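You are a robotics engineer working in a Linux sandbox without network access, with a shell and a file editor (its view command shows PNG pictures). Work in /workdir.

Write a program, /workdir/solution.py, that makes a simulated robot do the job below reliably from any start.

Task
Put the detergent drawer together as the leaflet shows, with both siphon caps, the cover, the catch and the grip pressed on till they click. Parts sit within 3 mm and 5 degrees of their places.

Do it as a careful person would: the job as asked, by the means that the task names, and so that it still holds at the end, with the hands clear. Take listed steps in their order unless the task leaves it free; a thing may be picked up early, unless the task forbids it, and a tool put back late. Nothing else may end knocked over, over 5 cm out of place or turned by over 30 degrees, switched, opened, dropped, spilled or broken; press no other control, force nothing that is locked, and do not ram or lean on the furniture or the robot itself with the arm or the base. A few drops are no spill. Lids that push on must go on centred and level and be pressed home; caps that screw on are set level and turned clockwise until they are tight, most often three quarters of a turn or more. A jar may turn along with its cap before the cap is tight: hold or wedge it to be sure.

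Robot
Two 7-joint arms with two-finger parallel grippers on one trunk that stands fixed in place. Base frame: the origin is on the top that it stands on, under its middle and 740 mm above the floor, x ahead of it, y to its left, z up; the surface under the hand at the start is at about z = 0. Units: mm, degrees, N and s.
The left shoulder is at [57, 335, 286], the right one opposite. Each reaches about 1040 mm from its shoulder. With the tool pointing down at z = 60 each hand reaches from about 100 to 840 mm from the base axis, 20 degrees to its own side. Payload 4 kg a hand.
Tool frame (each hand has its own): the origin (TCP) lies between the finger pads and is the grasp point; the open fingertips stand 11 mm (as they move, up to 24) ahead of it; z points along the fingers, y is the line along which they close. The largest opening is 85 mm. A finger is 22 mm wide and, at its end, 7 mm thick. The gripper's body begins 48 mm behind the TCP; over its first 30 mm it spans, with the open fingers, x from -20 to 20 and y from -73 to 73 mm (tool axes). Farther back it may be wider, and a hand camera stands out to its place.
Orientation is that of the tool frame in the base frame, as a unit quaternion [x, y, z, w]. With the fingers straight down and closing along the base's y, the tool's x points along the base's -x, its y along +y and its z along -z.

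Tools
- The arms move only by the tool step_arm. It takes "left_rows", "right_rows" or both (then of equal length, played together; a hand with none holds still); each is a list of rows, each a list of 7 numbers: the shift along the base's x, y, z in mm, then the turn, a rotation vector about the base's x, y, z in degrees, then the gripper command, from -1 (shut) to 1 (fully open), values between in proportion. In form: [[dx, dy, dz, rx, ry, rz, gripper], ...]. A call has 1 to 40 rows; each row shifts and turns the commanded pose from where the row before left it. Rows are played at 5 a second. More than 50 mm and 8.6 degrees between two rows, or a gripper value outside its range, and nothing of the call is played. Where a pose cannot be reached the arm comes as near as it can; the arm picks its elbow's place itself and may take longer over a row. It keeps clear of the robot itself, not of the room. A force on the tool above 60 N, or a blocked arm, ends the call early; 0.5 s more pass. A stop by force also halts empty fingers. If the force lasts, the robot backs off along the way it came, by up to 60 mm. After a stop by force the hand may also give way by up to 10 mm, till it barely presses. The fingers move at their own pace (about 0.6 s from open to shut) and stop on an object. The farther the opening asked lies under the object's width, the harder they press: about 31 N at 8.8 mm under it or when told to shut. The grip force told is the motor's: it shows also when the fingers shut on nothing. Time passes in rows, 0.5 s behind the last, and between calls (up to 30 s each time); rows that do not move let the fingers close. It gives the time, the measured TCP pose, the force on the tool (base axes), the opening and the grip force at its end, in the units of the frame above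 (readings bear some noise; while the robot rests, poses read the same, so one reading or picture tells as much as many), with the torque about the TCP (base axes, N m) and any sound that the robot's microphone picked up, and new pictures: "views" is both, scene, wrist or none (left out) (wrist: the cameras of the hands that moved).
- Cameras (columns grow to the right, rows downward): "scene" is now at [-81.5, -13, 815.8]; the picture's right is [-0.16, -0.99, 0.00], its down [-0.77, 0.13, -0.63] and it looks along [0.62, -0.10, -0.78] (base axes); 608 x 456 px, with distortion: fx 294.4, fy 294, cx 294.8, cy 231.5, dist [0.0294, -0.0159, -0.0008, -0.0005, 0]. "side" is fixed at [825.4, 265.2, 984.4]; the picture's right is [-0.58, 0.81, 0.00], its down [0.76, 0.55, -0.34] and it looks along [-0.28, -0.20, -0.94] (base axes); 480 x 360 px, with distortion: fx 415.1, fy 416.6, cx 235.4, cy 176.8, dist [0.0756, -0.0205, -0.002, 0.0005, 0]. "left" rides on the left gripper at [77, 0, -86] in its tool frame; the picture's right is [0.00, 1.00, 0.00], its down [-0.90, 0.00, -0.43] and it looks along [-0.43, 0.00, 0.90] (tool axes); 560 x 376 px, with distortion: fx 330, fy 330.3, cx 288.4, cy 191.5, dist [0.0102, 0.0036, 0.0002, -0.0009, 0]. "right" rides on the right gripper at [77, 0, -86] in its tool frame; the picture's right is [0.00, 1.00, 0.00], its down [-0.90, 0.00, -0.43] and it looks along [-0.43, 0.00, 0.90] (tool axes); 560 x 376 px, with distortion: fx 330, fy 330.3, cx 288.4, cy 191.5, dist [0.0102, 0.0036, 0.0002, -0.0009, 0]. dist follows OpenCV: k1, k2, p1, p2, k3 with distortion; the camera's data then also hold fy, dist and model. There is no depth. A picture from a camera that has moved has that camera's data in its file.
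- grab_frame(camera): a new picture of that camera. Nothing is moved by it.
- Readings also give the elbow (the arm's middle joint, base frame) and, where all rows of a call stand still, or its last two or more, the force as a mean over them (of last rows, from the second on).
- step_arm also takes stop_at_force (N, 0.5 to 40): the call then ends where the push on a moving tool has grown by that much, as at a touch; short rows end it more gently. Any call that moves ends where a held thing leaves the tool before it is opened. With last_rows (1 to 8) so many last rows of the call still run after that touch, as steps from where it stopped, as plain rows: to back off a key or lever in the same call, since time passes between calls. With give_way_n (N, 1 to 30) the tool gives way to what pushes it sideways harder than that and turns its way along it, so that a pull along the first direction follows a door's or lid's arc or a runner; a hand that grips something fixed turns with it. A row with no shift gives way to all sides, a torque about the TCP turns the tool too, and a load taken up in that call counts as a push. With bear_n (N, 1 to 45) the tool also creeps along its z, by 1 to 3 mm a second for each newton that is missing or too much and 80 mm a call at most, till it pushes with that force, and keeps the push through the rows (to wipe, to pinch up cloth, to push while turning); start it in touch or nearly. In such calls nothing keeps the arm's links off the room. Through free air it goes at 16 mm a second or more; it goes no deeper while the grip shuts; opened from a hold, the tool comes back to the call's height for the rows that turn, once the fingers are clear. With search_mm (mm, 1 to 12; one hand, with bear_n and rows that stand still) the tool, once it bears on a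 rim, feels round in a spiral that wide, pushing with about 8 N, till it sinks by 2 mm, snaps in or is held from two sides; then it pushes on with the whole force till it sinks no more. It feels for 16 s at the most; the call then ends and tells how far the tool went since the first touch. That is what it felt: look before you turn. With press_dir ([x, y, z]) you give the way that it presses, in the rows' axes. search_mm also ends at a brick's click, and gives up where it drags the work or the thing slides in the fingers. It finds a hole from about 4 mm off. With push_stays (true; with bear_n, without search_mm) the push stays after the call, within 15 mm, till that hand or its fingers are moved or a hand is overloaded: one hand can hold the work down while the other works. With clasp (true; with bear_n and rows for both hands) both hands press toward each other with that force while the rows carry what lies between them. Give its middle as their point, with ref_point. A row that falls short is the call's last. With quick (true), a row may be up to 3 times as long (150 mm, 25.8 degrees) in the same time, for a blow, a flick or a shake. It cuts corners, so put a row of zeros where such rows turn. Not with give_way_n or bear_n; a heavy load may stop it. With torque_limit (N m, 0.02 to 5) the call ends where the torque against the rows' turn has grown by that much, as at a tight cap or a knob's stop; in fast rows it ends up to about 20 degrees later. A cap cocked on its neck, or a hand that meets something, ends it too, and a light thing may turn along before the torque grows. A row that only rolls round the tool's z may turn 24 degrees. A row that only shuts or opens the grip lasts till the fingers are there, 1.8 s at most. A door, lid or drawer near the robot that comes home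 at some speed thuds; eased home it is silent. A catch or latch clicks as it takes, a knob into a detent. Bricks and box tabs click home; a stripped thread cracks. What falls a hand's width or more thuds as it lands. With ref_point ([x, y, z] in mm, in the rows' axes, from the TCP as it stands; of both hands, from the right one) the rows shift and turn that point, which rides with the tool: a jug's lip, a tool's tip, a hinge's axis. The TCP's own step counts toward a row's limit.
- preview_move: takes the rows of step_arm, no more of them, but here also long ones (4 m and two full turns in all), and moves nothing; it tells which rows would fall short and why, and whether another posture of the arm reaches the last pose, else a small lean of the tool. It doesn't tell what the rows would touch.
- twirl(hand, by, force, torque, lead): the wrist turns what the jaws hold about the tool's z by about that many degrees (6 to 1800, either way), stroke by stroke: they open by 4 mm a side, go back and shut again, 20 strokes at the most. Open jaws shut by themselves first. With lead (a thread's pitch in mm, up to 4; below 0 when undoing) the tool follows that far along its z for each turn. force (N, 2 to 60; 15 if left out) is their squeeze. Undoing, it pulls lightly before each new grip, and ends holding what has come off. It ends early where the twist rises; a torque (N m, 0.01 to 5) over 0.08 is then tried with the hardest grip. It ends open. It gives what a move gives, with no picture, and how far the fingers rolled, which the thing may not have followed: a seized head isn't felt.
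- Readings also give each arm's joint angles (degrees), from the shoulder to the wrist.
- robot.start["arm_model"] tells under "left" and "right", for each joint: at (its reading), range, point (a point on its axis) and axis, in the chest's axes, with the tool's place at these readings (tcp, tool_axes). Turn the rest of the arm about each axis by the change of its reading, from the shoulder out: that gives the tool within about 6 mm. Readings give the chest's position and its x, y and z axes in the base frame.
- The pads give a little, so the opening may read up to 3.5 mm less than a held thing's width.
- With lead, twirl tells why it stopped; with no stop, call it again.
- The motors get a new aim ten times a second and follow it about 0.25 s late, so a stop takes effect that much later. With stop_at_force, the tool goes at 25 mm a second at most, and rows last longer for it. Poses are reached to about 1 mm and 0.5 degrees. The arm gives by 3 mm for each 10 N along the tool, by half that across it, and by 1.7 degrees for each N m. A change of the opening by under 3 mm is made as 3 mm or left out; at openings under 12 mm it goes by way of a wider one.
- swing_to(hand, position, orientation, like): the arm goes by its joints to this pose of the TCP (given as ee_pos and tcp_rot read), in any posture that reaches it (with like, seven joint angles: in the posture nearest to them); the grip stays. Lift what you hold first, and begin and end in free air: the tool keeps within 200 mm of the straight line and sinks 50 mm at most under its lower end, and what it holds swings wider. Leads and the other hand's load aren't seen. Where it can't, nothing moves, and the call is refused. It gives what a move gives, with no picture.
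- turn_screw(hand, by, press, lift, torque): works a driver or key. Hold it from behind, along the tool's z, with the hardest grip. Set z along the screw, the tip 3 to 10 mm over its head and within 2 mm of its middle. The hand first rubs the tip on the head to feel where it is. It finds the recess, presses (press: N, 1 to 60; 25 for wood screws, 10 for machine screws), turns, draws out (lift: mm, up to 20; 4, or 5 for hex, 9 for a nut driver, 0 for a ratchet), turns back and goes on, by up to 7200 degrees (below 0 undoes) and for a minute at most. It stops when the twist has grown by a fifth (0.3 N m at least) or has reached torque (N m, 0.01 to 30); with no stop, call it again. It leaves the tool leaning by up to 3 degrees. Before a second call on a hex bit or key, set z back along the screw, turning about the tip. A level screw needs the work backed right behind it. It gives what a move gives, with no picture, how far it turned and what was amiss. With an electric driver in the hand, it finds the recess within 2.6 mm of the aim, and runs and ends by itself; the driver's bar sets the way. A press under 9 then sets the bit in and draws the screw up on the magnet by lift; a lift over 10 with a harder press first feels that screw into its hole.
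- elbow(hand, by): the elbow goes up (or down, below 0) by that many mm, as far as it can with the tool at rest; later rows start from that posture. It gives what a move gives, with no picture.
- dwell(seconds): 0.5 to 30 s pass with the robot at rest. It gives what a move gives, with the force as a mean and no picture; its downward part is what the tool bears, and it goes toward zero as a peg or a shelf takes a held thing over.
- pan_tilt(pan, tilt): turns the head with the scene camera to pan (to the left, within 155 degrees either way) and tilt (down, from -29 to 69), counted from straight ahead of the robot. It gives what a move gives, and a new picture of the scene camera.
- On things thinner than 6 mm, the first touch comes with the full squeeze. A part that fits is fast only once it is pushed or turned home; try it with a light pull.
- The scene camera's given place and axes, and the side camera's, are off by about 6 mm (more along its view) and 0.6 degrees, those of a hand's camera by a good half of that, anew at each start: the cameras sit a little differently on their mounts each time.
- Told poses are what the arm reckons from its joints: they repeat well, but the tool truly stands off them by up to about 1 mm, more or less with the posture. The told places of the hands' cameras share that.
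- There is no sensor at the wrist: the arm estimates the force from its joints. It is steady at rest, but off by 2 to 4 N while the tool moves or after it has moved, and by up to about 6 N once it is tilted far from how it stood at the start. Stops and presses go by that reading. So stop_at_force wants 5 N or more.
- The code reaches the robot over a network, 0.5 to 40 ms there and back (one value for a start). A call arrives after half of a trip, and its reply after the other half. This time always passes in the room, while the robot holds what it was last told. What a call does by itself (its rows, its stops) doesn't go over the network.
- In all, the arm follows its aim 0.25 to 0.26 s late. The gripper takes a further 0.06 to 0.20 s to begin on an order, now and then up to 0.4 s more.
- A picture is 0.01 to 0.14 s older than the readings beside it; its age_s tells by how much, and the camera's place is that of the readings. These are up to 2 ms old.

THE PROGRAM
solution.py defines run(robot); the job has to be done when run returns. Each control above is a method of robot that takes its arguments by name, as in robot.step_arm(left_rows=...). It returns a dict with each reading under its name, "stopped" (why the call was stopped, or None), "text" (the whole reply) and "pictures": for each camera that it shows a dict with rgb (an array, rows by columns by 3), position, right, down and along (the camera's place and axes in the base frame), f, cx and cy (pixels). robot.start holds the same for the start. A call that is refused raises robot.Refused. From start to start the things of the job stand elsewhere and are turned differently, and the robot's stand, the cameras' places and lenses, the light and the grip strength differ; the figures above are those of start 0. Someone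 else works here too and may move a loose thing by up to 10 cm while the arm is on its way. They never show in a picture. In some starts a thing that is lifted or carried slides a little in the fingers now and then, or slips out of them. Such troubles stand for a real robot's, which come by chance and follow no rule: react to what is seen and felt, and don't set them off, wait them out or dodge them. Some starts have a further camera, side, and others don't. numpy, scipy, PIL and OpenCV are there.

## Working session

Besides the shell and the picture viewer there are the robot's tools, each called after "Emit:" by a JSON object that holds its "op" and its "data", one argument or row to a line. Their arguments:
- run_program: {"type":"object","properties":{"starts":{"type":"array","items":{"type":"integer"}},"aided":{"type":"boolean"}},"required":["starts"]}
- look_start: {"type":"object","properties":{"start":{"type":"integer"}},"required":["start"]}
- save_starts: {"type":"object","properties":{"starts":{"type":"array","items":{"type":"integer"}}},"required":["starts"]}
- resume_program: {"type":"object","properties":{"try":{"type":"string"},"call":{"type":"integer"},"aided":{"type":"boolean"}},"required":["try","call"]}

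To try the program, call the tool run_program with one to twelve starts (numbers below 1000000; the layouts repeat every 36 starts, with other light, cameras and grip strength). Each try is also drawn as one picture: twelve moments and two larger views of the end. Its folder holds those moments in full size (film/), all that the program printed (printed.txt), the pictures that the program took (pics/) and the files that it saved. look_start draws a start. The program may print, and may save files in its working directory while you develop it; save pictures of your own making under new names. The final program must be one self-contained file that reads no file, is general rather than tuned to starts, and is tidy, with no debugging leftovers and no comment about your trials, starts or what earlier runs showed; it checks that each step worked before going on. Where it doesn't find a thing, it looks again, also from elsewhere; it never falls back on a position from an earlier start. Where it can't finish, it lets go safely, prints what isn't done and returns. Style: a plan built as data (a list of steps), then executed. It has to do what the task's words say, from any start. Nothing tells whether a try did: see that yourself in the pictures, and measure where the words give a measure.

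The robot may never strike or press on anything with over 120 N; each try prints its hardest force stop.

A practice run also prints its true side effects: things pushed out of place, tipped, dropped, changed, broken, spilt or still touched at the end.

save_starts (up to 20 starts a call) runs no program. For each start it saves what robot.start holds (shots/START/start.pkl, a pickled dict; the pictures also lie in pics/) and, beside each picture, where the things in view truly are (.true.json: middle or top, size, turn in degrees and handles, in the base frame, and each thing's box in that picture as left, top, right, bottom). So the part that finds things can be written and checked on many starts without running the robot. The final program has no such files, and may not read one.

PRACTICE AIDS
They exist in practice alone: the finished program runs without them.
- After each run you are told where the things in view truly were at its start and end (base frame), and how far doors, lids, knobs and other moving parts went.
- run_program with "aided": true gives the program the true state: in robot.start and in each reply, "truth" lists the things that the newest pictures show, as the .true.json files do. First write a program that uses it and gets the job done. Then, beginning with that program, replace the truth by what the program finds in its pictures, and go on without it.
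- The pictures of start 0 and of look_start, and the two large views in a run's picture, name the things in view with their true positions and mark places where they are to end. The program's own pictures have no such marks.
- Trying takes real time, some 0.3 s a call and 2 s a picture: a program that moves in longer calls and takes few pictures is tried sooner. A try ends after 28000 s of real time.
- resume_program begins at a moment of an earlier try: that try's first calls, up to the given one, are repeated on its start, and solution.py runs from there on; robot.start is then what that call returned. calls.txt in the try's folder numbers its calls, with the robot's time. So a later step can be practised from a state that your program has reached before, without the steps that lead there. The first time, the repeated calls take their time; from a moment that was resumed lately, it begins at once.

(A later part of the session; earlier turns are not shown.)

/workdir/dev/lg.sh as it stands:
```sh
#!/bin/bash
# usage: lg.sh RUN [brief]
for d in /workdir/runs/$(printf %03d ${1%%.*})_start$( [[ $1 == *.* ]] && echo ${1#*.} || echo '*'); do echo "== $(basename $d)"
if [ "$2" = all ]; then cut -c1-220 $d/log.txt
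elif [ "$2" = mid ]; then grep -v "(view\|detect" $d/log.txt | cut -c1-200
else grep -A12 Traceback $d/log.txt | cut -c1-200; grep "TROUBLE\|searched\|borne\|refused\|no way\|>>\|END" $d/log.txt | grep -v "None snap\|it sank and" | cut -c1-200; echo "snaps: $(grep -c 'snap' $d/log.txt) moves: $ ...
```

Emit:
{"op": "run_program", "data": {
  "starts": [41,42,43,44,45,46,47,48,49,50,51,52],
  "aided": true
}}

```text
start 41: the program ran to its end; ended at 628 s after 347 calls; force stops 0; side effects: none; picture: runs/027_start41/film.png
truly, at the start (base frame, mm): detergent drawer body middle [612.0, 157.0, 26.0], turned 84.0 degrees; liquid flap middle [781.0, -44.0, 38.0], turned 178.0 degrees; powder comb middle [831.0, -46.0, 38.0], turned 178.0 degrees; drawer front panel middle [319.0, 25.0, 40.0], turned -90.0 degrees; siphon cap middle [611.0, -144.0, 9.0], turned 56.0 degrees; siphon cap middle [715.0, -145.0, 9.0], turned 102.0 degrees; softener cover middle [619.0, -67.0, 13.0], turned 175.0 degrees; release catch middle [365.0, -132.0, 10.0], turned -169.0 degrees; drawer grip middle [370.0, -55.0, 8.0], turned -153.0 degrees; detergent drawer leaflet middle [533.0, -307.0, 133.0], turned 180.0 degrees
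truly, at the end (base frame, mm): detergent drawer body middle [614.0, 154.0, 26.0], turned 84.0 degrees; liquid flap middle [650.0, 191.0, 37.0], turned -96.0 degrees; powder comb middle [639.0, 77.0, 37.0], turned -96.0 degrees; drawer front panel middle [627.0, 281.0, 41.0], turned 84.0 degrees; siphon cap middle [574.0, 65.0, 24.0], turned -73.0 degrees; siphon cap middle [580.0, 121.0, 24.0], turned -96.0 degrees; softener cover middle [577.0, 93.0, 58.0], turned -96.0 degrees; release catch middle [588.0, 213.0, 50.0], turned -84.0 degrees; drawer grip middle [627.0, 286.0, 79.0], turned -96.0 degrees

start 42: the program ran to its end; ended at 602 s after 345 calls; force stops 0; side effects: none; picture: runs/027_start42/film.png
truly, at the start (base frame, mm): detergent drawer body middle [501.0, 164.0, 26.0], turned 46.0 degrees; liquid flap middle [720.0, 25.0, 38.0], turned 175.0 degrees; powder comb middle [770.0, 20.0, 38.0], turned 175.0 degrees; drawer front panel middle [232.0, 159.0, 40.0], turned 88.0 degrees; siphon cap middle [748.0, -157.0, 9.0], turned -95.0 degrees; siphon cap middle [664.0, -93.0, 9.0], turned -73.0 degrees; softener cover middle [530.0, -57.0, 13.0], turned -155.0 degrees; release catch middle [278.0, -5.0, 10.0], turned -27.0 degrees; drawer grip middle [312.0, 61.0, 8.0], turned 86.0 degrees; detergent drawer leaflet middle [417.0, -275.0, 133.0], turned 167.0 degrees; slotted drying stand middle [745.0, 22.0, 9.0], turned 175.0 degrees
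truly, at the end (base frame, mm): detergent drawer body middle [505.0, 164.0, 26.0], turned 46.0 degrees; liquid flap middle [556.0, 172.0, 37.0], turned -134.0 degrees; powder comb middle [476.0, 89.0, 37.0], turned -134.0 degrees; drawer front panel middle [593.0, 257.0, 41.0], turned 46.0 degrees; siphon cap middle [457.0, 160.0, 24.0], turned -76.0 degrees; siphon cap middle [419.0, 119.0, 24.0], turned -119.0 degrees; softener cover middle [438.0, 140.0, 58.0], turned -133.0 degrees; release catch middle [521.0, 227.0, 50.0], turned 19.0 degrees; drawer grip middle [596.0, 260.0, 79.0], turned 47.0 degrees

start 43: the program ran to its end; ended at 1035 s after 646 calls; force stops 0; side effects: none; picture: runs/027_start43/film.png
truly, at the start (base frame, mm): detergent drawer body middle [578.0, 123.0, 26.0], turned 95.0 degrees; liquid flap middle [715.0, 37.0, 38.0], turned -170.0 degrees; powder comb middle [764.0, 45.0, 38.0], turned -170.0 degrees; drawer front panel middle [276.0, 56.0, 40.0], turned 10.0 degrees; siphon cap middle [530.0, -59.0, 9.0], turned 111.0 degrees; siphon cap middle [821.0, -70.0, 9.0], turned 22.0 degrees; softener cover middle [629.0, -85.0, 13.0], turned 177.0 degrees; release catch middle [731.0, -128.0, 10.0], turned -32.0 degrees; drawer grip middle [406.0, -43.0, 8.0], turned 128.0 degrees; detergent drawer leaflet middle [523.0, -334.0, 133.0], turned 172.0 degrees; slotted drying stand middle [739.0, 41.0, 9.0], turned -170.0 degrees
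truly, at the end (base frame, mm): detergent drawer body middle [579.0, 121.0, 26.0], turned 95.0 degrees; liquid flap middle [873.0, 163.0, 29.0], turned -78.0 degrees; powder comb middle [617.0, 50.0, 37.0], turned -85.0 degrees; drawer front panel middle [276.0, 56.0, 40.0], turned 10.0 degrees; siphon cap middle [530.0, -59.0, 9.0], turned 111.0 degrees; siphon cap middle [821.0, -70.0, 9.0], turned 22.0 degrees; softener cover middle [629.0, -85.0, 13.0], turned 177.0 degrees; release catch middle [731.0, -128.0, 10.0], turned -32.0 degrees; drawer grip middle [406.0, -43.0, 8.0], turned 128.0 degrees
Stopped, as the liquid flap is nowhere to be seen.  Not fitted: liquid flap, first siphon cap, second siphon cap, softener cover, release catch, front panel, grip.

start 44: the program ran to its end; ended at 516 s after 308 calls; force stops 0; side effects: none; picture: runs/027_start44/film.png
truly, at the start (base frame, mm): detergent drawer body middle [510.0, 131.0, 26.0], turned 167.0 degrees; liquid flap middle [697.0, 92.0, 38.0], turned -171.0 degrees; powder comb middle [746.0, 100.0, 38.0], turned -171.0 degrees; drawer front panel middle [245.0, 184.0, 40.0], turned -122.0 degrees; siphon cap middle [814.0, 10.0, 9.0], turned 82.0 degrees; siphon cap middle [550.0, -62.0, 9.0], turned -180.0 degrees; softener cover middle [238.0, -84.0, 13.0], turned -15.0 degrees; release catch middle [604.0, -45.0, 10.0], turned -10.0 degrees; drawer grip middle [429.0, -35.0, 8.0], turned 114.0 degrees; detergent drawer leaflet middle [519.0, -293.0, 133.0], turned -172.0 degrees; slotted drying stand middle [722.0, 96.0, 9.0], turned -171.0 degrees
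truly, at the end (base frame, mm): detergent drawer body middle [512.0, 131.0, 26.0], turned 168.0 degrees; liquid flap middle [478.0, 170.0, 37.0], turned 168.0 degrees; powder comb middle [590.0, 146.0, 37.0], turned 168.0 degrees; drawer front panel middle [387.0, 156.0, 41.0], turned 168.0 degrees; siphon cap middle [541.0, 93.0, 24.0], turned -107.0 degrees; siphon cap middle [596.0, 81.0, 24.0], turned 94.0 degrees; softener cover middle [568.0, 87.0, 58.0], turned -12.0 degrees; release catch middle [451.0, 111.0, 50.0], turned -127.0 degrees; drawer grip middle [383.0, 157.0, 79.0], turned 169.0 degrees

start 45: the program ran to its end; ended at 647 s after 386 calls; force stops 0; side effects: none; picture: runs/027_start45/film.png
truly, at the start (base frame, mm): detergent drawer body middle [224.0, 527.0, 26.0], turned 180.0 degrees; liquid flap middle [525.0, 583.0, 38.0], turned -154.0 degrees; powder comb middle [569.0, 605.0, 38.0], turned -154.0 degrees; drawer front panel middle [294.0, 219.0, 40.0], turned 177.0 degrees; siphon cap middle [530.0, 456.0, 9.0], turned -178.0 degrees; siphon cap middle [647.0, 436.0, 9.0], turned -145.0 degrees; softener cover middle [441.0, 398.0, 13.0], turned 135.0 degrees; release catch middle [446.0, 620.0, 10.0], turned 104.0 degrees; drawer grip middle [367.0, 324.0, 8.0], turned 48.0 degrees; detergent drawer leaflet middle [522.0, 161.0, 133.0], turned -136.0 degrees; slotted drying stand middle [547.0, 594.0, 9.0], turned -154.0 degrees; medium bamboo cane middle [612.0, 682.0, 17.0], turned -135.0 degrees; thick bamboo cane middle [643.0, 713.0, 19.0], turned -135.0 degrees; thin bamboo cane middle [674.0, 745.0, 16.0], turned -135.0 degrees; cane rest middle [689.0, 760.0, 7.0], turned -135.0 degrees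; thin bamboo cane middle [705.0, 776.0, 16.0], turned -135.0 degrees
truly, at the end (base frame, mm): detergent drawer body middle [225.0, 529.0, 26.0], turned 179.0 degrees; liquid flap middle [185.0, 561.0, 37.0], turned 179.0 degrees; powder comb middle [299.0, 560.0, 37.0], turned 179.0 degrees; drawer front panel middle [97.0, 531.0, 41.0], turned 179.0 degrees; siphon cap middle [317.0, 497.0, 24.0], turned 53.0 degrees; siphon cap middle [261.0, 497.0, 24.0], turned -16.0 degrees; softener cover middle [289.0, 497.0, 58.0], turned 179.0 degrees; release catch middle [169.0, 498.0, 50.0], turned 179.0 degrees; drawer grip middle [92.0, 531.0, 79.0], turned 180.0 degrees

start 46: the program ran to its end; ended at 755 s after 433 calls; force stops 0; side effects: none; picture: runs/027_start46/film.png
truly, at the start (base frame, mm): detergent drawer body middle [432.0, 160.0, 26.0], turned 11.0 degrees; liquid flap middle [660.0, 11.0, 38.0], turned -161.0 degrees; powder comb middle [708.0, 27.0, 38.0], turned -161.0 degrees; drawer front panel middle [258.0, -20.0, 40.0], turned 9.0 degrees; siphon cap middle [537.0, -48.0, 9.0], turned -174.0 degrees; siphon cap middle [534.0, 32.0, 9.0], turned 103.0 degrees; softener cover middle [419.0, -21.0, 13.0], turned -164.0 degrees; release catch middle [602.0, 207.0, 10.0], turned -4.0 degrees; drawer grip middle [130.0, 16.0, 8.0], turned 35.0 degrees; detergent drawer leaflet middle [470.0, -293.0, 133.0], turned -176.0 degrees; slotted drying stand middle [684.0, 19.0, 9.0], turned -161.0 degrees
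truly, at the end (base frame, mm): detergent drawer body middle [433.0, 160.0, 26.0], turned 12.0 degrees; liquid flap middle [479.0, 138.0, 37.0], turned -168.0 degrees; powder comb middle [366.0, 115.0, 37.0], turned -168.0 degrees; drawer front panel middle [558.0, 186.0, 41.0], turned 12.0 degrees; siphon cap middle [336.0, 172.0, 24.0], turned 48.0 degrees; siphon cap middle [391.0, 184.0, 24.0], turned -160.0 degrees; softener cover middle [364.0, 178.0, 58.0], turned -168.0 degrees; release catch middle [481.0, 203.0, 50.0], turned 23.0 degrees; drawer grip middle [563.0, 187.0, 79.0], turned 12.0 degrees

start 47: the program ran to its end; ended at 635 s after 364 calls; force stops 0; side effects: none; picture: runs/027_start47/film.png
truly, at the start (base frame, mm): detergent drawer body middle [417.0, 113.0, 26.0], turned 101.0 degrees; liquid flap middle [689.0, 63.0, 38.0], turned 163.0 degrees; powder comb middle [737.0, 48.0, 38.0], turned 163.0 degrees; drawer front panel middle [223.0, 225.0, 40.0], turned -140.0 degrees; siphon cap middle [304.0, -118.0, 9.0], turned 18.0 degrees; siphon cap middle [501.0, -92.0, 9.0], turned -87.0 degrees; softener cover middle [577.0, 97.0, 13.0], turned -80.0 degrees; release catch middle [452.0, -96.0, 10.0], turned -146.0 degrees; drawer grip middle [218.0, -62.0, 8.0], turned 78.0 degrees; detergent drawer leaflet middle [441.0, -290.0, 133.0], turned 170.0 degrees
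truly, at the end (base frame, mm): detergent drawer body middle [418.0, 111.0, 26.0], turned 101.0 degrees; liquid flap middle [441.0, 157.0, 37.0], turned 101.0 degrees; powder comb middle [464.0, 44.0, 37.0], turned 101.0 degrees; drawer front panel middle [392.0, 236.0, 41.0], turned 101.0 degrees; siphon cap middle [394.0, 69.0, 24.0], turned -78.0 degrees; siphon cap middle [405.0, 14.0, 24.0], turned -102.0 degrees; softener cover middle [400.0, 42.0, 58.0], turned -79.0 degrees; release catch middle [376.0, 159.0, 50.0], turned -44.0 degrees; drawer grip middle [391.0, 240.0, 79.0], turned 101.0 degrees

start 48: the program ran to its end; ended at 615 s after 346 calls; force stops 0; side effects: none; picture: runs/027_start48/film.png
truly, at the start (base frame, mm): detergent drawer body middle [562.0, 118.0, 26.0], turned 1.0 degrees; liquid flap middle [762.0, -33.0, 38.0], turned 164.0 degrees; powder comb middle [810.0, -47.0, 38.0], turned 164.0 degrees; drawer front panel middle [305.0, 20.0, 40.0], turned 179.0 degrees; siphon cap middle [696.0, -14.0, 9.0], turned 116.0 degrees; siphon cap middle [525.0, -146.0, 9.0], turned 23.0 degrees; softener cover middle [562.0, -46.0, 13.0], turned -174.0 degrees; release catch middle [392.0, -104.0, 10.0], turned 147.0 degrees; drawer grip middle [308.0, -142.0, 8.0], turned 122.0 degrees; detergent drawer leaflet middle [632.0, -322.0, 133.0], turned -172.0 degrees
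truly, at the end (base frame, mm): detergent drawer body middle [563.0, 119.0, 26.0], turned 2.0 degrees; liquid flap middle [604.0, 90.0, 37.0], turned -178.0 degrees; powder comb middle [489.0, 86.0, 37.0], turned -178.0 degrees; drawer front panel middle [690.0, 123.0, 41.0], turned 2.0 degrees; siphon cap middle [469.0, 148.0, 24.0], turned -119.0 degrees; siphon cap middle [525.0, 150.0, 24.0], turned -178.0 degrees; softener cover middle [497.0, 149.0, 58.0], turned -178.0 degrees; release catch middle [617.0, 153.0, 50.0], turned 89.0 degrees; drawer grip middle [695.0, 123.0, 79.0], turned -178.0 degrees

start 49: the program ran to its end; ended at 568 s after 313 calls; force stops 0; side effects: none; picture: runs/027_start49/film.png
truly, at the start (base frame, mm): detergent drawer body middle [430.0, 133.0, 26.0], turned -18.0 degrees; liquid flap middle [696.0, -53.0, 38.0], turned 154.0 degrees; powder comb middle [741.0, -75.0, 38.0], turned 154.0 degrees; drawer front panel middle [399.0, 3.0, 40.0], turned 91.0 degrees; siphon cap middle [722.0, 60.0, 9.0], turned -112.0 degrees; siphon cap middle [701.0, -162.0, 9.0], turned 61.0 degrees; softener cover middle [556.0, -117.0, 13.0], turned -13.0 degrees; release catch middle [546.0, -6.0, 10.0], turned 74.0 degrees; drawer grip middle [219.0, -126.0, 8.0], turned -100.0 degrees; detergent drawer leaflet middle [539.0, -318.0, 133.0], turned -176.0 degrees
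truly, at the end (base frame, mm): detergent drawer body middle [433.0, 133.0, 26.0], turned -19.0 degrees; liquid flap middle [462.0, 90.0, 37.0], turned 161.0 degrees; powder comb middle [352.0, 127.0, 37.0], turned 161.0 degrees; drawer front panel middle [554.0, 92.0, 41.0], turned -19.0 degrees; siphon cap middle [356.0, 192.0, 24.0], turned -18.0 degrees; siphon cap middle [409.0, 174.0, 24.0], turned -36.0 degrees; softener cover middle [382.0, 183.0, 58.0], turned -19.0 degrees; release catch middle [496.0, 145.0, 50.0], turned 86.0 degrees; drawer grip middle [559.0, 90.0, 79.0], turned -19.0 degrees

start 50: the program ran to its end; ended at 669 s after 367 calls; force stops 0; side effects: none; picture: runs/027_start50/film.png
truly, at the start (base frame, mm): detergent drawer body middle [491.0, 163.0, 26.0], turned -102.0 degrees; liquid flap middle [703.0, 34.0, 38.0], turned -163.0 degrees; powder comb middle [751.0, 49.0, 38.0], turned -163.0 degrees; drawer front panel middle [251.0, 104.0, 40.0], turned -51.0 degrees; siphon cap middle [538.0, -22.0, 9.0], turned -126.0 degrees; siphon cap middle [791.0, -52.0, 9.0], turned 16.0 degrees; softener cover middle [625.0, -139.0, 13.0], turned 30.0 degrees; release catch middle [405.0, -160.0, 10.0], turned -65.0 degrees; drawer grip middle [464.0, -106.0, 8.0], turned -89.0 degrees; detergent drawer leaflet middle [483.0, -340.0, 133.0], turned 173.0 degrees; slotted drying stand middle [727.0, 42.0, 9.0], turned -163.0 degrees
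truly, at the end (base frame, mm): detergent drawer body middle [494.0, 166.0, 26.0], turned -102.0 degrees; liquid flap middle [455.0, 133.0, 37.0], turned -102.0 degrees; powder comb middle [480.0, 245.0, 37.0], turned -102.0 degrees; drawer front panel middle [467.0, 42.0, 41.0], turned -102.0 degrees; siphon cap middle [545.0, 250.0, 24.0], turned 77.0 degrees; siphon cap middle [533.0, 195.0, 24.0], turned 131.0 degrees; softener cover middle [539.0, 222.0, 58.0], turned 78.0 degrees; release catch middle [513.0, 105.0, 50.0], turned -92.0 degrees; drawer grip middle [466.0, 38.0, 79.0], turned -102.0 degrees

start 51: the program ran to its end; ended at 602 s after 333 calls; force stops 0; side effects: none; picture: runs/027_start51/film.png
truly, at the start (base frame, mm): detergent drawer body middle [344.0, 114.0, 26.0], turned 17.0 degrees; liquid flap middle [639.0, -16.0, 38.0], turned 171.0 degrees; powder comb middle [688.0, -24.0, 38.0], turned 171.0 degrees; drawer front panel middle [156.0, -72.0, 40.0], turned 171.0 degrees; siphon cap middle [271.0, -88.0, 9.0], turned -128.0 degrees; siphon cap middle [616.0, -100.0, 9.0], turned -4.0 degrees; softener cover middle [506.0, -90.0, 13.0], turned 147.0 degrees; release catch middle [223.0, -28.0, 10.0], turned -76.0 degrees; drawer grip middle [149.0, 120.0, 8.0], turned 107.0 degrees; detergent drawer leaflet middle [445.0, -324.0, 133.0], turned -174.0 degrees; slotted drying stand middle [664.0, -20.0, 9.0], turned 171.0 degrees
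truly, at the end (base frame, mm): detergent drawer body middle [345.0, 113.0, 26.0], turned 16.0 degrees; liquid flap middle [393.0, 95.0, 37.0], turned -164.0 degrees; powder comb middle [282.0, 63.0, 37.0], turned -164.0 degrees; drawer front panel middle [468.0, 148.0, 41.0], turned 16.0 degrees; siphon cap middle [302.0, 134.0, 24.0], turned -74.0 degrees; siphon cap middle [248.0, 118.0, 24.0], turned 0.0 degrees; softener cover middle [275.0, 126.0, 58.0], turned -164.0 degrees; release catch middle [390.0, 159.0, 50.0], turned -45.0 degrees; drawer grip middle [472.0, 150.0, 79.0], turned 16.0 degrees

start 52: the program ran to its end; ended at 765 s after 416 calls; force stops 0; side effects: none; picture: runs/027_start52/film.png
truly, at the start (base frame, mm): detergent drawer body middle [224.0, 409.0, 26.0], turned 115.0 degrees; liquid flap middle [425.0, 503.0, 38.0], turned -145.0 degrees; powder comb middle [466.0, 532.0, 38.0], turned -145.0 degrees; drawer front panel middle [189.0, 117.0, 40.0], turned -49.0 degrees; siphon cap middle [329.0, 143.0, 9.0], turned 168.0 degrees; siphon cap middle [622.0, 318.0, 9.0], turned -84.0 degrees; softener cover middle [480.0, 268.0, 13.0], turned 4.0 degrees; release catch middle [396.0, 87.0, 10.0], turned 151.0 degrees; drawer grip middle [264.0, -28.0, 8.0], turned -98.0 degrees; detergent drawer leaflet middle [578.0, 21.0, 133.0], turned -132.0 degrees; slotted drying stand middle [446.0, 518.0, 9.0], turned -145.0 degrees; medium bamboo cane middle [611.0, 541.0, 17.0], turned -135.0 degrees; thick bamboo cane middle [643.0, 572.0, 19.0], turned -135.0 degrees
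truly, at the end (base frame, mm): detergent drawer body middle [227.0, 418.0, 26.0], turned 118.0 degrees; liquid flap middle [235.0, 469.0, 37.0], turned -62.0 degrees; powder comb middle [289.0, 366.0, 37.0], turned 118.0 degrees; drawer front panel middle [167.0, 530.0, 41.0], turned 118.0 degrees; siphon cap middle [242.0, 322.0, 24.0], turned 27.0 degrees; siphon cap middle [216.0, 371.0, 24.0], turned 32.0 degrees; softener cover middle [229.0, 346.0, 58.0], turned 118.0 degrees; release catch middle [173.0, 452.0, 50.0], turned 162.0 degrees; drawer grip middle [165.0, 534.0, 79.0], turned -62.0 degrees
```

```bash
cd /workdir; dev/lg.sh 27 | grep -v "changed by as much\|no way" | cut -c1-130; dev/lg.sh 27.43 mid | sed -n '/MOVE liquid flap/,$p' | grep -v "no way" | cut -c1-190 | head -70
```

```text
== 027_start41
[40 96s] refused [ 23.7  70.   -2.3  18.4  12.9  71.8 151.7] [24.13 61.01 -1.36 31.54  3.34 68.77 81.14]
[42 101s] refused [24.7 61.2  0.9 31.   1.1 69.3 82. ] [ 25.33  54.33  -0.02  45.62 -10.19  64.48 -18.81]
[209 398s] searched [0.22 0.23 0.89] [-1.8 -0.4  4.3] 2
[345 628s] END cpu 94.18 pics 56
snaps: 5 moves: 10
== 027_start42
[342 595s] searched [-0.26 -0.22 -0.46] [ 0.8  0.6 -0.4] 5
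[345 602s] END cpu 86.84 pics 56
snaps: 5 moves: 10
== 027_start43
[64 125s]   >> swing_to stopped (left hand): the held thing left the tool; the commanded pose is now the measured one None
[64 125s] TROUBLE the liquid flap has left the fingers
[139 239s] TROUBLE the liquid flap is nowhere to be seen
[211 349s] TROUBLE the liquid flap is nowhere to be seen
[283 462s] TROUBLE the liquid flap is nowhere to be seen
[355 573s] TROUBLE the liquid flap is nowhere to be seen
[427 679s] TROUBLE the liquid flap is nowhere to be seen
[499 793s] TROUBLE the liquid flap is nowhere to be seen
[571 910s] TROUBLE the liquid flap is nowhere to be seen
[643 1020s] TROUBLE the liquid flap is nowhere to be seen
[646 1034s] END cpu 230.08 pics 178
snaps: 0 moves: 2
== 027_start44
[308 516s] END cpu 85.44 pics 53
snaps: 5 moves: 9
== 027_start45
[101 206s]   >> step_arm stopped in row 1 (left hand): the held thing left the tool; the commanded pose is now the measured one No
[101 206s] TROUBLE the first siphon cap has left the fingers
[322 553s]   >> step_arm stopped in row 3 (left hand): the held thing left the tool; the commanded pose is now the measured one No
[322 553s] TROUBLE the front panel has left the fingers
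[358 607s] TROUBLE the grip is not where it was
[386 647s] END cpu 99.23 pics 63
snaps: 5 moves: 13
== 027_start46
[94 180s] TROUBLE the first siphon cap has left the fingers
[95 180s]   >> step_arm stopped in row 1 (left hand): the held thing left the tool; the commanded pose is now the measured one Non
[106 194s] TROUBLE the first siphon cap is not where it was
[297 545s]   >> swing_to stopped (right hand): the held thing left the tool; the commanded pose is now the measured one thud
[297 545s] TROUBLE the softener cover has left the fingers
[433 755s] END cpu 124.73 pics 74
snaps: 5 moves: 13
== 027_start47
[364 635s] END cpu 98.89 pics 60
snaps: 5 moves: 11
== 027_start48
[217 398s] TROUBLE the softener cover is not where it was
[346 615s] END cpu 89.62 pics 58
snaps: 5 moves: 11
== 027_start49
[176 334s] searched [0.21 0.27 1.74] [ 2.8 -0.4  0.7] 1
[313 568s] END cpu 89.35 pics 53
snaps: 5 moves: 9
== 027_start50
[158 316s] TROUBLE the second siphon cap is not where it was
[283 538s] searched [ 0.45  0.01 -0.23] [-0.1  0.   2.4] 3
[333 615s]   >> swing_to stopped (right hand): the held thing left the tool; the commanded pose is now the measured one thud
[333 615s] TROUBLE the grip has left the fingers
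[364 662s] searched [-0.2  -0.74  0.16] [-0.3 -1.4 -0.1] 5
[367 669s] END cpu 114.75 pics 64
snaps: 5 moves: 12
== 027_start51
[198 381s] searched [ 0.1  -0.15  1.56] [-0.9  2.7  7.6] 1
[265 485s] searched [ 0.1   0.05 -0.08] [0.8 0.8 1.7] 3
[333 602s] END cpu 91.5 pics 57
snaps: 5 moves: 10
== 027_start52
[274 532s] searched [-0.74  1.29  0.36] [0.1 3.6 6.7] 3
[297 573s]   >> step_arm stopped in row 2 (left hand): the held thing left the tool; the commanded pose is now the measured one No
[297 573s] TROUBLE the front panel has left the fingers
[310 588s]   >> step_arm stopped in row 3 (left hand): the held thing left the tool; the commanded pose is now the measured one No
[310 588s] TROUBLE the front panel has left the fingers
[416 764s] END cpu 133.15 pics 68
snaps: 5 moves: 13
[51 102s] MOVE liquid flap left 7 7 28 42 False True [606.24 165.08   3.16]
[55 112s] sight liquid flap 0.96 321 [0.6  1.15 0.01] [0.01 0.22 0.15]
[59 118s] gripped 27.9 28 [0.27 0.65 0.04] [ 2.1 -0.8  2.1]
[63 122s]    TRUE 15 liquid flap tool [ 0.76 -0.71 -2.19] world [-0.9  -0.89  2.06] tilt 1 0 down [ 0.13 -0.    0.99]
[64 125s]   >> swing_to stopped (left hand): the held thing left the tool; the commanded pose is now the measured one None
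[64 125s] TROUBLE the liquid flap has left the fingers
[75 137s] measure 0.92 0.81 3122 [-0.8  -0.38  0.12] [ 0.08  0.33 -0.02] -0.66
[80 143s] measure 0.93 0.9 3661 [ 0.5   0.59 -0.25] [ 0.18 -0.11 -0.03] -0.91
[84 152s] measure 0.94 0.89 3666 [ 0.23 -0.35 -0.06] [-0.22 -0.11 -0.  ] -0.97
[87 156s] measure 0.92 0.84 2628 [ 0.09 -0.38  0.09] [ 0.03 -0.12  0.07] -0.88
[87 156s] tumbled []
[87 156s]    TRUE liquid flap [873.0, 163.0, 29.0] 90 -78.0
[108 187s] measure 0.93 0.88 3420 [-0.16 -0.22 -0.14] [-0.15  0.07 -0.1 ] -1.03
[113 195s] measure 0.94 0.88 3901 [-0.62  1.08 -0.21] [0.4  0.3  0.08] -1.24
[118 208s] measure 0.92 0.87 3300 [ 1.05 -0.64  0.42] [-0.33 -0.35 -0.07] -0.82
[121 212s] measure 0.92 0.88 3565 [-0.1   0.4  -0.04] [ 0.26 -0.02  0.05] -0.86
[121 212s] tumbled [(0.32, -69, array([530., -51.,  25.]), 109), (0.35, -91, array([529., -28.,  25.]), 88), (0.29, -122, array([531., -42.,  48.]), 106)]
[121 212s]    TRUE liquid flap [873.0, 163.0, 29.0] 90 -78.0
[139 239s] TROUBLE the liquid flap is nowhere to be seen
[142 244s] measure 0.91 0.83 2838 [ 0.49  0.24 -0.02] [-0.08 -0.04 -0.05] -0.88
[147 252s] measure 0.94 0.88 3066 [-0.85  0.24  0.09] [0.19 0.25 0.08] -0.79
[152 260s] measure 0.93 0.87 2763 [ 0.89 -0.21  0.21] [-0.13 -0.27 -0.15] -0.59
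[158 267s] measure 0.93 0.88 3481 [-0.42  0.18 -0.57] [0.12 0.01 0.1 ] -1.16
[158 267s] tumbled []
[158 267s]    TRUE liquid flap [873.0, 163.0, 29.0] 90 -78.0
[181 304s] measure 0.95 0.89 3385 [0.2  0.09 0.65] [-0.15 -0.01 -0.  ] -0.51
[185 310s] measure 0.93 0.86 3587 [-0.92  0.26 -0.39] [0.24 0.2  0.13] -0.9
[189 318s] measure 0.9 0.84 3318 [ 1.15 -0.39  0.33] [-0.31 -0.18 -0.18] -0.57
[193 324s] measure 0.92 0.89 3608 [-0.43 -0.57 -0.42] [0.09 0.06 0.09] -0.99
[193 324s] tumbled []
[193 324s]    TRUE liquid flap [873.0, 163.0, 29.0] 90 -78.0
[211 349s] TROUBLE the liquid flap is nowhere to be seen
[214 354s] measure 0.93 0.86 2839 [0.16 0.48 0.24] [-0.05 -0.04 -0.05] -0.75
[219 362s] measure 0.93 0.84 3065 [-0.69  0.34 -0.08] [0.19 0.23 0.08] -0.83
[224 371s] measure 0.93 0.87 2783 [ 0.98 -0.38 -0.  ] [-0.1  -0.31 -0.19] -0.83
[230 377s] measure 0.94 0.9 3468 [-0.66  0.17 -0.38] [0.03 0.12 0.14] -1.2
[230 377s] tumbled []
[230 377s]    TRUE liquid flap [873.0, 163.0, 29.0] 90 -78.0
[253 416s] measure 0.95 0.9 3404 [ 0.54 -0.09  0.4 ] [-0.05 -0.17 -0.04] -0.8
[257 422s] measure 0.93 0.87 3588 [-0.8   0.44  0.12] [0.24 0.31 0.14] -0.68
[261 430s] measure 0.91 0.85 3312 [ 1.   -0.61  0.36] [-0.33 -0.2  -0.19] -0.32
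[265 436s] measure 0.93 0.88 3617 [-0.7  -0.06 -0.92] [0.13 0.04 0.07] -1.24
[265 436s] tumbled []
[265 436s]    TRUE liquid flap [873.0, 163.0, 29.0] 90 -78.0
[283 462s] TROUBLE the liquid flap is nowhere to be seen
[286 469s] measure 0.92 0.85 2834 [ 0.48 -0.02  0.14] [-0.09 -0.06 -0.02] -1.1
[291 478s] measure 0.94 0.88 3054 [-0.92  0.56  0.45] [0.18 0.26 0.05] -0.65
[296 487s] measure 0.93 0.88 2799 [ 1.03 -0.14 -0.07] [-0.06 -0.29 -0.17] -0.72
[302 493s] measure 0.93 0.88 3484 [-0.58 -0.   -0.23] [0.01 0.07 0.17] -0.95
[302 493s] tumbled []
[302 493s]    TRUE liquid flap [873.0, 163.0, 29.0] 90 -78.0
[325 530s] measure 0.95 0.89 3377 [ 0.15 -0.08  0.35] [-0.1  -0.14 -0.05] -0.6
[329 536s] measure 0.94 0.88 3644 [-0.68  0.13 -0.1 ] [0.2  0.31 0.09] -0.69
[333 543s] measure 0.91 0.85 3310 [ 1.1  -0.22  0.43] [-0.26 -0.19 -0.15] -0.26
[337 548s] measure 0.92 0.88 3614 [-0.54 -0.24 -0.61] [0.13 0.01 0.07] -0.88
[337 548s] tumbled []
[337 548s]    TRUE liquid flap [873.0, 163.0, 29.0] 90 -78.0
[355 573s] TROUBLE the liquid flap is nowhere to be seen
[358 579s] measure 0.92 0.84 2863 [ 0.44 -0.12 -0.  ] [-0.07 -0.05 -0.04] -0.88
[363 587s] measure 0.94 0.86 3062 [-0.64  0.76  0.18] [0.15 0.24 0.07] -0.7
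[368 596s] measure 0.93 0.87 2775 [ 0.99 -0.26  0.05] [-0.15 -0.29 -0.13] -0.65
[374 602s] measure 0.93 0.88 3449 [-1.1  -0.18 -0.67] [0.08 0.13 0.13] -1.33
[374 602s] tumbled []
[374 602s]    TRUE liquid flap [873.0, 163.0, 29.0] 90 -78.0
[397 637s] measure 0.95 0.9 3399 [0.75 0.09 0.72] [-0.04 -0.16 -0.03] -0.6
[401 642s] measure 0.93 0.87 3683 [-0.83  0.1  -0.16] [0.19 0.32 0.11] -0.76
[405 649s] measure 0.91 0.85 3315 [ 0.67 -0.11  0.28] [-0.3  -0.18 -0.15] -0.48
[409 654s] measure 0.92 0.88 3627 [-0.4  -0.51 -0.45] [0.11 0.02 0.07] -0.93
[409 654s] tumbled []
[409 654s]    TRUE liquid flap [873.0, 163.0, 29.0] 90 -78.0
```

View /workdir/runs/027_start43/film.png

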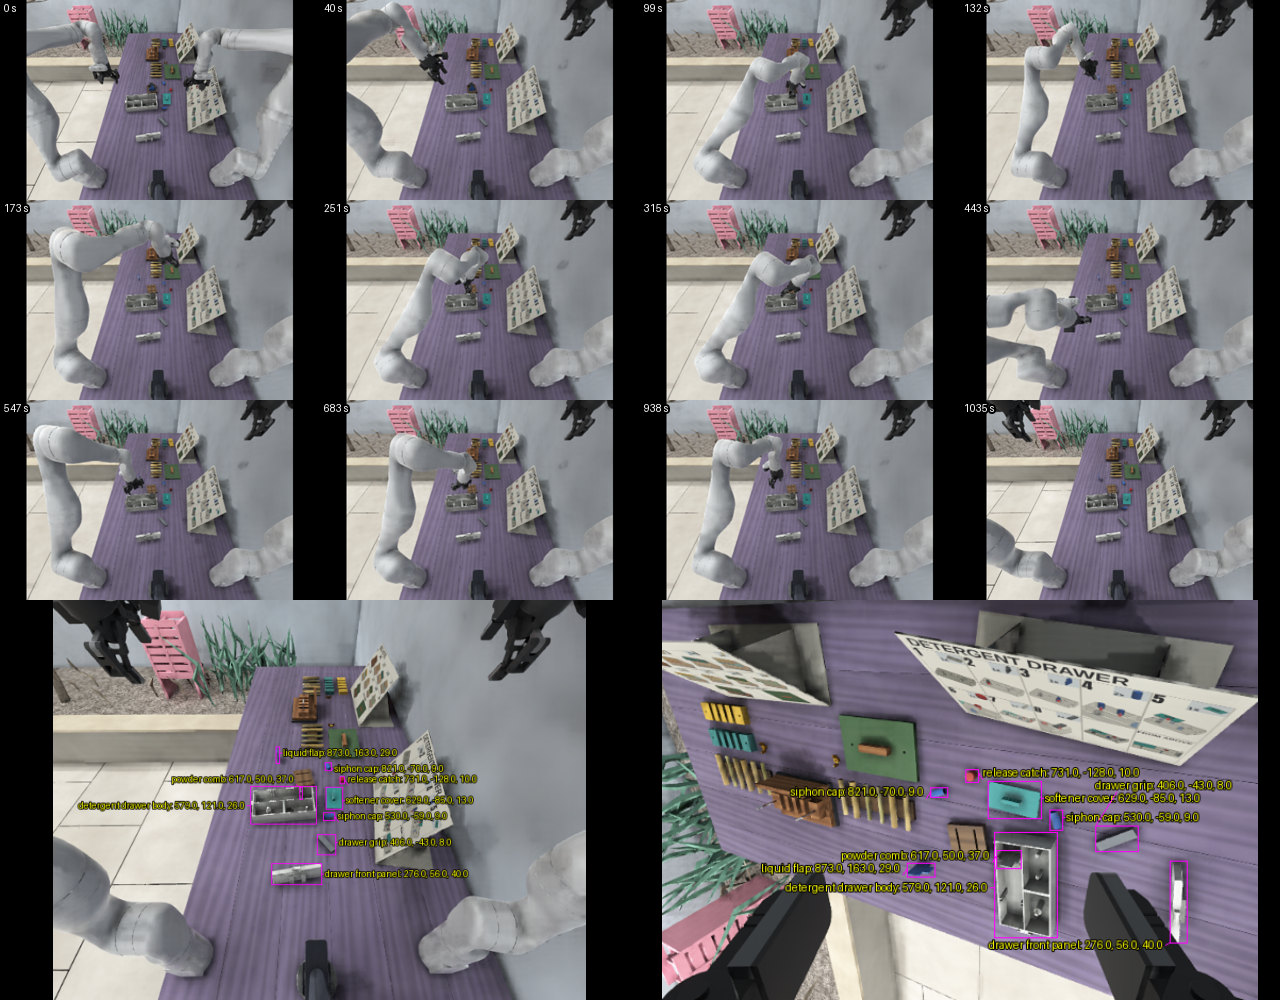

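```bash
cd /workdir && cat dev/lib.py | head -50; dev/lg.sh 27.43 all | sed -n '/^\[64 /,/^\[139 /p' | cut -c1-150
```

```text
import glob,pickle,json,time,sys
for _f in sorted(glob.glob('/workdir/src/*.py')): exec(compile(open(_f).read(),_f,'exec'))
np.set_printoptions(precision=2,suppress=True,linewidth=200)
def draw(view,items,f=2,crop=True,m=25):
    im=cv2.resize(np.asarray(view.lens['rgb'])[...,::-1],None,fx=f,fy=f,interpolation=cv2.INTER_CUBIC); al=[]
    for sh,T in items:
        idx=sh.seen_from(apply(inverse(T),view.eye)); uv=(view.pixels(apply(T,sh.points[idx]))+.5)*f-.5; al.append(uv)
        for u,v in uv.clip(-100,5000): cv2.circle(im,(int(u*16),int(v*16)),12,(0,255,255),-1,cv2.LINE_AA,4)
    if crop and al:
        uv=np.vstack(al); a=np.maximum(uv.min(0)-m,0).astype(int); b=np.maximum(uv.max(0)+m,a+5).astype(int); im=im[a[1]:b[1],a[0]:b[0]]
    return im
def tile(ims,W=1800):
    rows=[];cur=[];w=0
    for im in ims:
        if not im.size: continue
        if w+im.shape[1]>W and cur: rows.append(cur);cur=[];w=0
        cur.append(im[:,:W]);w+=cur[-1].shape[1]
    rows.append(cur); out=[]
    for r in rows:
        H=max(i.shape[0] for i in r); R=np.zeros((H,W,3),'u1'); x=0
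        for i in r: R[:i.shape[0],x:x+i.shape[1]]=i; x+=i.shape[1]
        out.append(R)
    return np.vstack(out)
NAMES={'detergent drawer body':(BODY,4),'drawer front panel':(PANEL,-4),'drawer grip':(GRIP,0),'liquid flap':(FLAP,0),'powder comb':(COMB,0),'release catch':(CATCH,0),'siphon cap':(CAP,0),'slotted drying stand':(STAND,0),'softener cover':(COVER,0),'detergent drawer leaflet':(LEAFLET,0)}
def true_pose(t):
    k,dx=NAMES[t['name']]; T=pose(*t['centre'],rz=t['yaw'])
    if k is CAP: return k,T@pose(ry=90)@pose(z=-19.5)
    return k,T@pose(-dx,0,-t['size'][2]/2)
def truth(s):
    th={}
    for f in sorted(glob.glob(f'/workdir/shots/{s}/pics/*.true.json')):
        for t in json.load(open(f))['things']:
            if t['name'] in NAMES: th[(t['name'],tuple(t['centre']))]=(t['name'],*true_pose(t))
    return list(th.values())
def start(s): return pickle.load(open(f'/workdir/shots/{s}/start.pkl','rb'))
STARTS=[i for i in range(36) if i!=26]
GRID=np.stack(np.meshgrid(np.arange(150,800,10),np.arange(-150,350,10),[0]),-1).reshape(-1,3).astype(float)
def handview(pic,M,w,table=None):
    v=View(pic,M,[(finger_shape(w),camera_pose(pic)@inverse(NOMINAL_CAMERA))]); v.table=commonest_tint(v,GRID) if table is None else table; return v
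def loadpic(r,n):
    p=json.load(open(f'/workdir/runs/{r}/pics/{n}.json')); p['rgb']=cv2.imread(f'/workdir/runs/{r}/pics/{n}.png')[...,::-1].copy(); return p
def note(*a): print(*a)
def record(*a): pass
def overlay(*a): pass
def trace(*a): pass
def rundir(r): return (lambda a:glob.glob(f'/workdir/runs/{int(a[0]):03d}_start'+(a[1] if a[1:] else '*'))[0])(str(r).split('.'))
def runview(r,n):
    d=pickle.load(open(f'{rundir(r)}/v{n:03d}.pkl','rb')); v=View(d['pic'],d['tool']@d['camera'],[(finger_shape(d['opening']),d['tool'])]); v.table=d['table']; v.d=d; return v
class R: pass
def runjob(r):
[64 125s]   >> swing_to stopped (left hand): the held thing left the tool; the commanded pose is now the measured one None
[64 125s] TROUBLE the liquid flap has left the fingers
[67 128s] detect stand [(0.98, 197, array([739.,  41.,   7.]))]
[67 128s] detect liquid flap []
[67 128s]   (view 16 )
[72 134s] detect stand [(0.85, 229, array([738.,  40.,   8.]))]
[72 134s] detect liquid flap []
[72 134s]   (view 17 )
[75 137s] measure 0.92 0.81 3122 [-0.8  -0.38  0.12] [ 0.08  0.33 -0.02] -0.66
[75 137s]   (view 18 )
[80 143s] measure 0.93 0.9 3661 [ 0.5   0.59 -0.25] [ 0.18 -0.11 -0.03] -0.91
[80 143s]   (view 19 )
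[84 152s] measure 0.94 0.89 3666 [ 0.23 -0.35 -0.06] [-0.22 -0.11 -0.  ] -0.97
[84 152s]   (view 20 )
[87 156s] measure 0.92 0.84 2628 [ 0.09 -0.38  0.09] [ 0.03 -0.12  0.07] -0.88
[87 156s]   (view 21 )
[87 156s] detect stand [(0.94, 968, array([739.,  41.,   8.]))]
[87 156s] detect liquid flap []
[87 156s]   (view 18 19 20 21 )
[87 156s] tumbled []
[87 156s]    TRUE liquid flap [873.0, 163.0, 29.0] 90 -78.0
[87 156s]   (view 18 19 20 21 )
[105 181s] detect stand [(0.77, 463, array([740.,  40.,   7.]))]
[105 181s] detect liquid flap []
[105 181s]   (view 22 23 24 25 26 27 )
[108 187s] measure 0.93 0.88 3420 [-0.16 -0.22 -0.14] [-0.15  0.07 -0.1 ] -1.03
[108 187s]   (view 28 )
[113 195s] measure 0.94 0.88 3901 [-0.62  1.08 -0.21] [0.4  0.3  0.08] -1.24
[113 195s]   (view 29 )
[118 208s] measure 0.92 0.87 3300 [ 1.05 -0.64  0.42] [-0.33 -0.35 -0.07] -0.82
[118 208s]   (view 30 )
[121 212s] measure 0.92 0.88 3565 [-0.1   0.4  -0.04] [ 0.26 -0.02  0.05] -0.86
[121 212s]   (view 31 )
[121 212s] detect stand [(0.94, 604, array([740.,  40.,   7.])), (0.69, 278, array([767.,  45.,   7.]))]
[121 212s] detect liquid flap []
[121 212s]   (view 28 29 30 31 )
[121 212s] tumbled [(0.32, -69, array([530., -51.,  25.]), 109), (0.35, -91, array([529., -28.,  25.]), 88), (0.29, -122, array([531., -42.,  48.]), 1
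[121 212s]    TRUE liquid flap [873.0, 163.0, 29.0] 90 -78.0
[121 212s]   (view 28 29 30 31 )
[139 239s] detect stand [(0.83, 580, array([740.,  41.,   8.])), (0.66, 290, array([714.,  36.,   8.]))]
```

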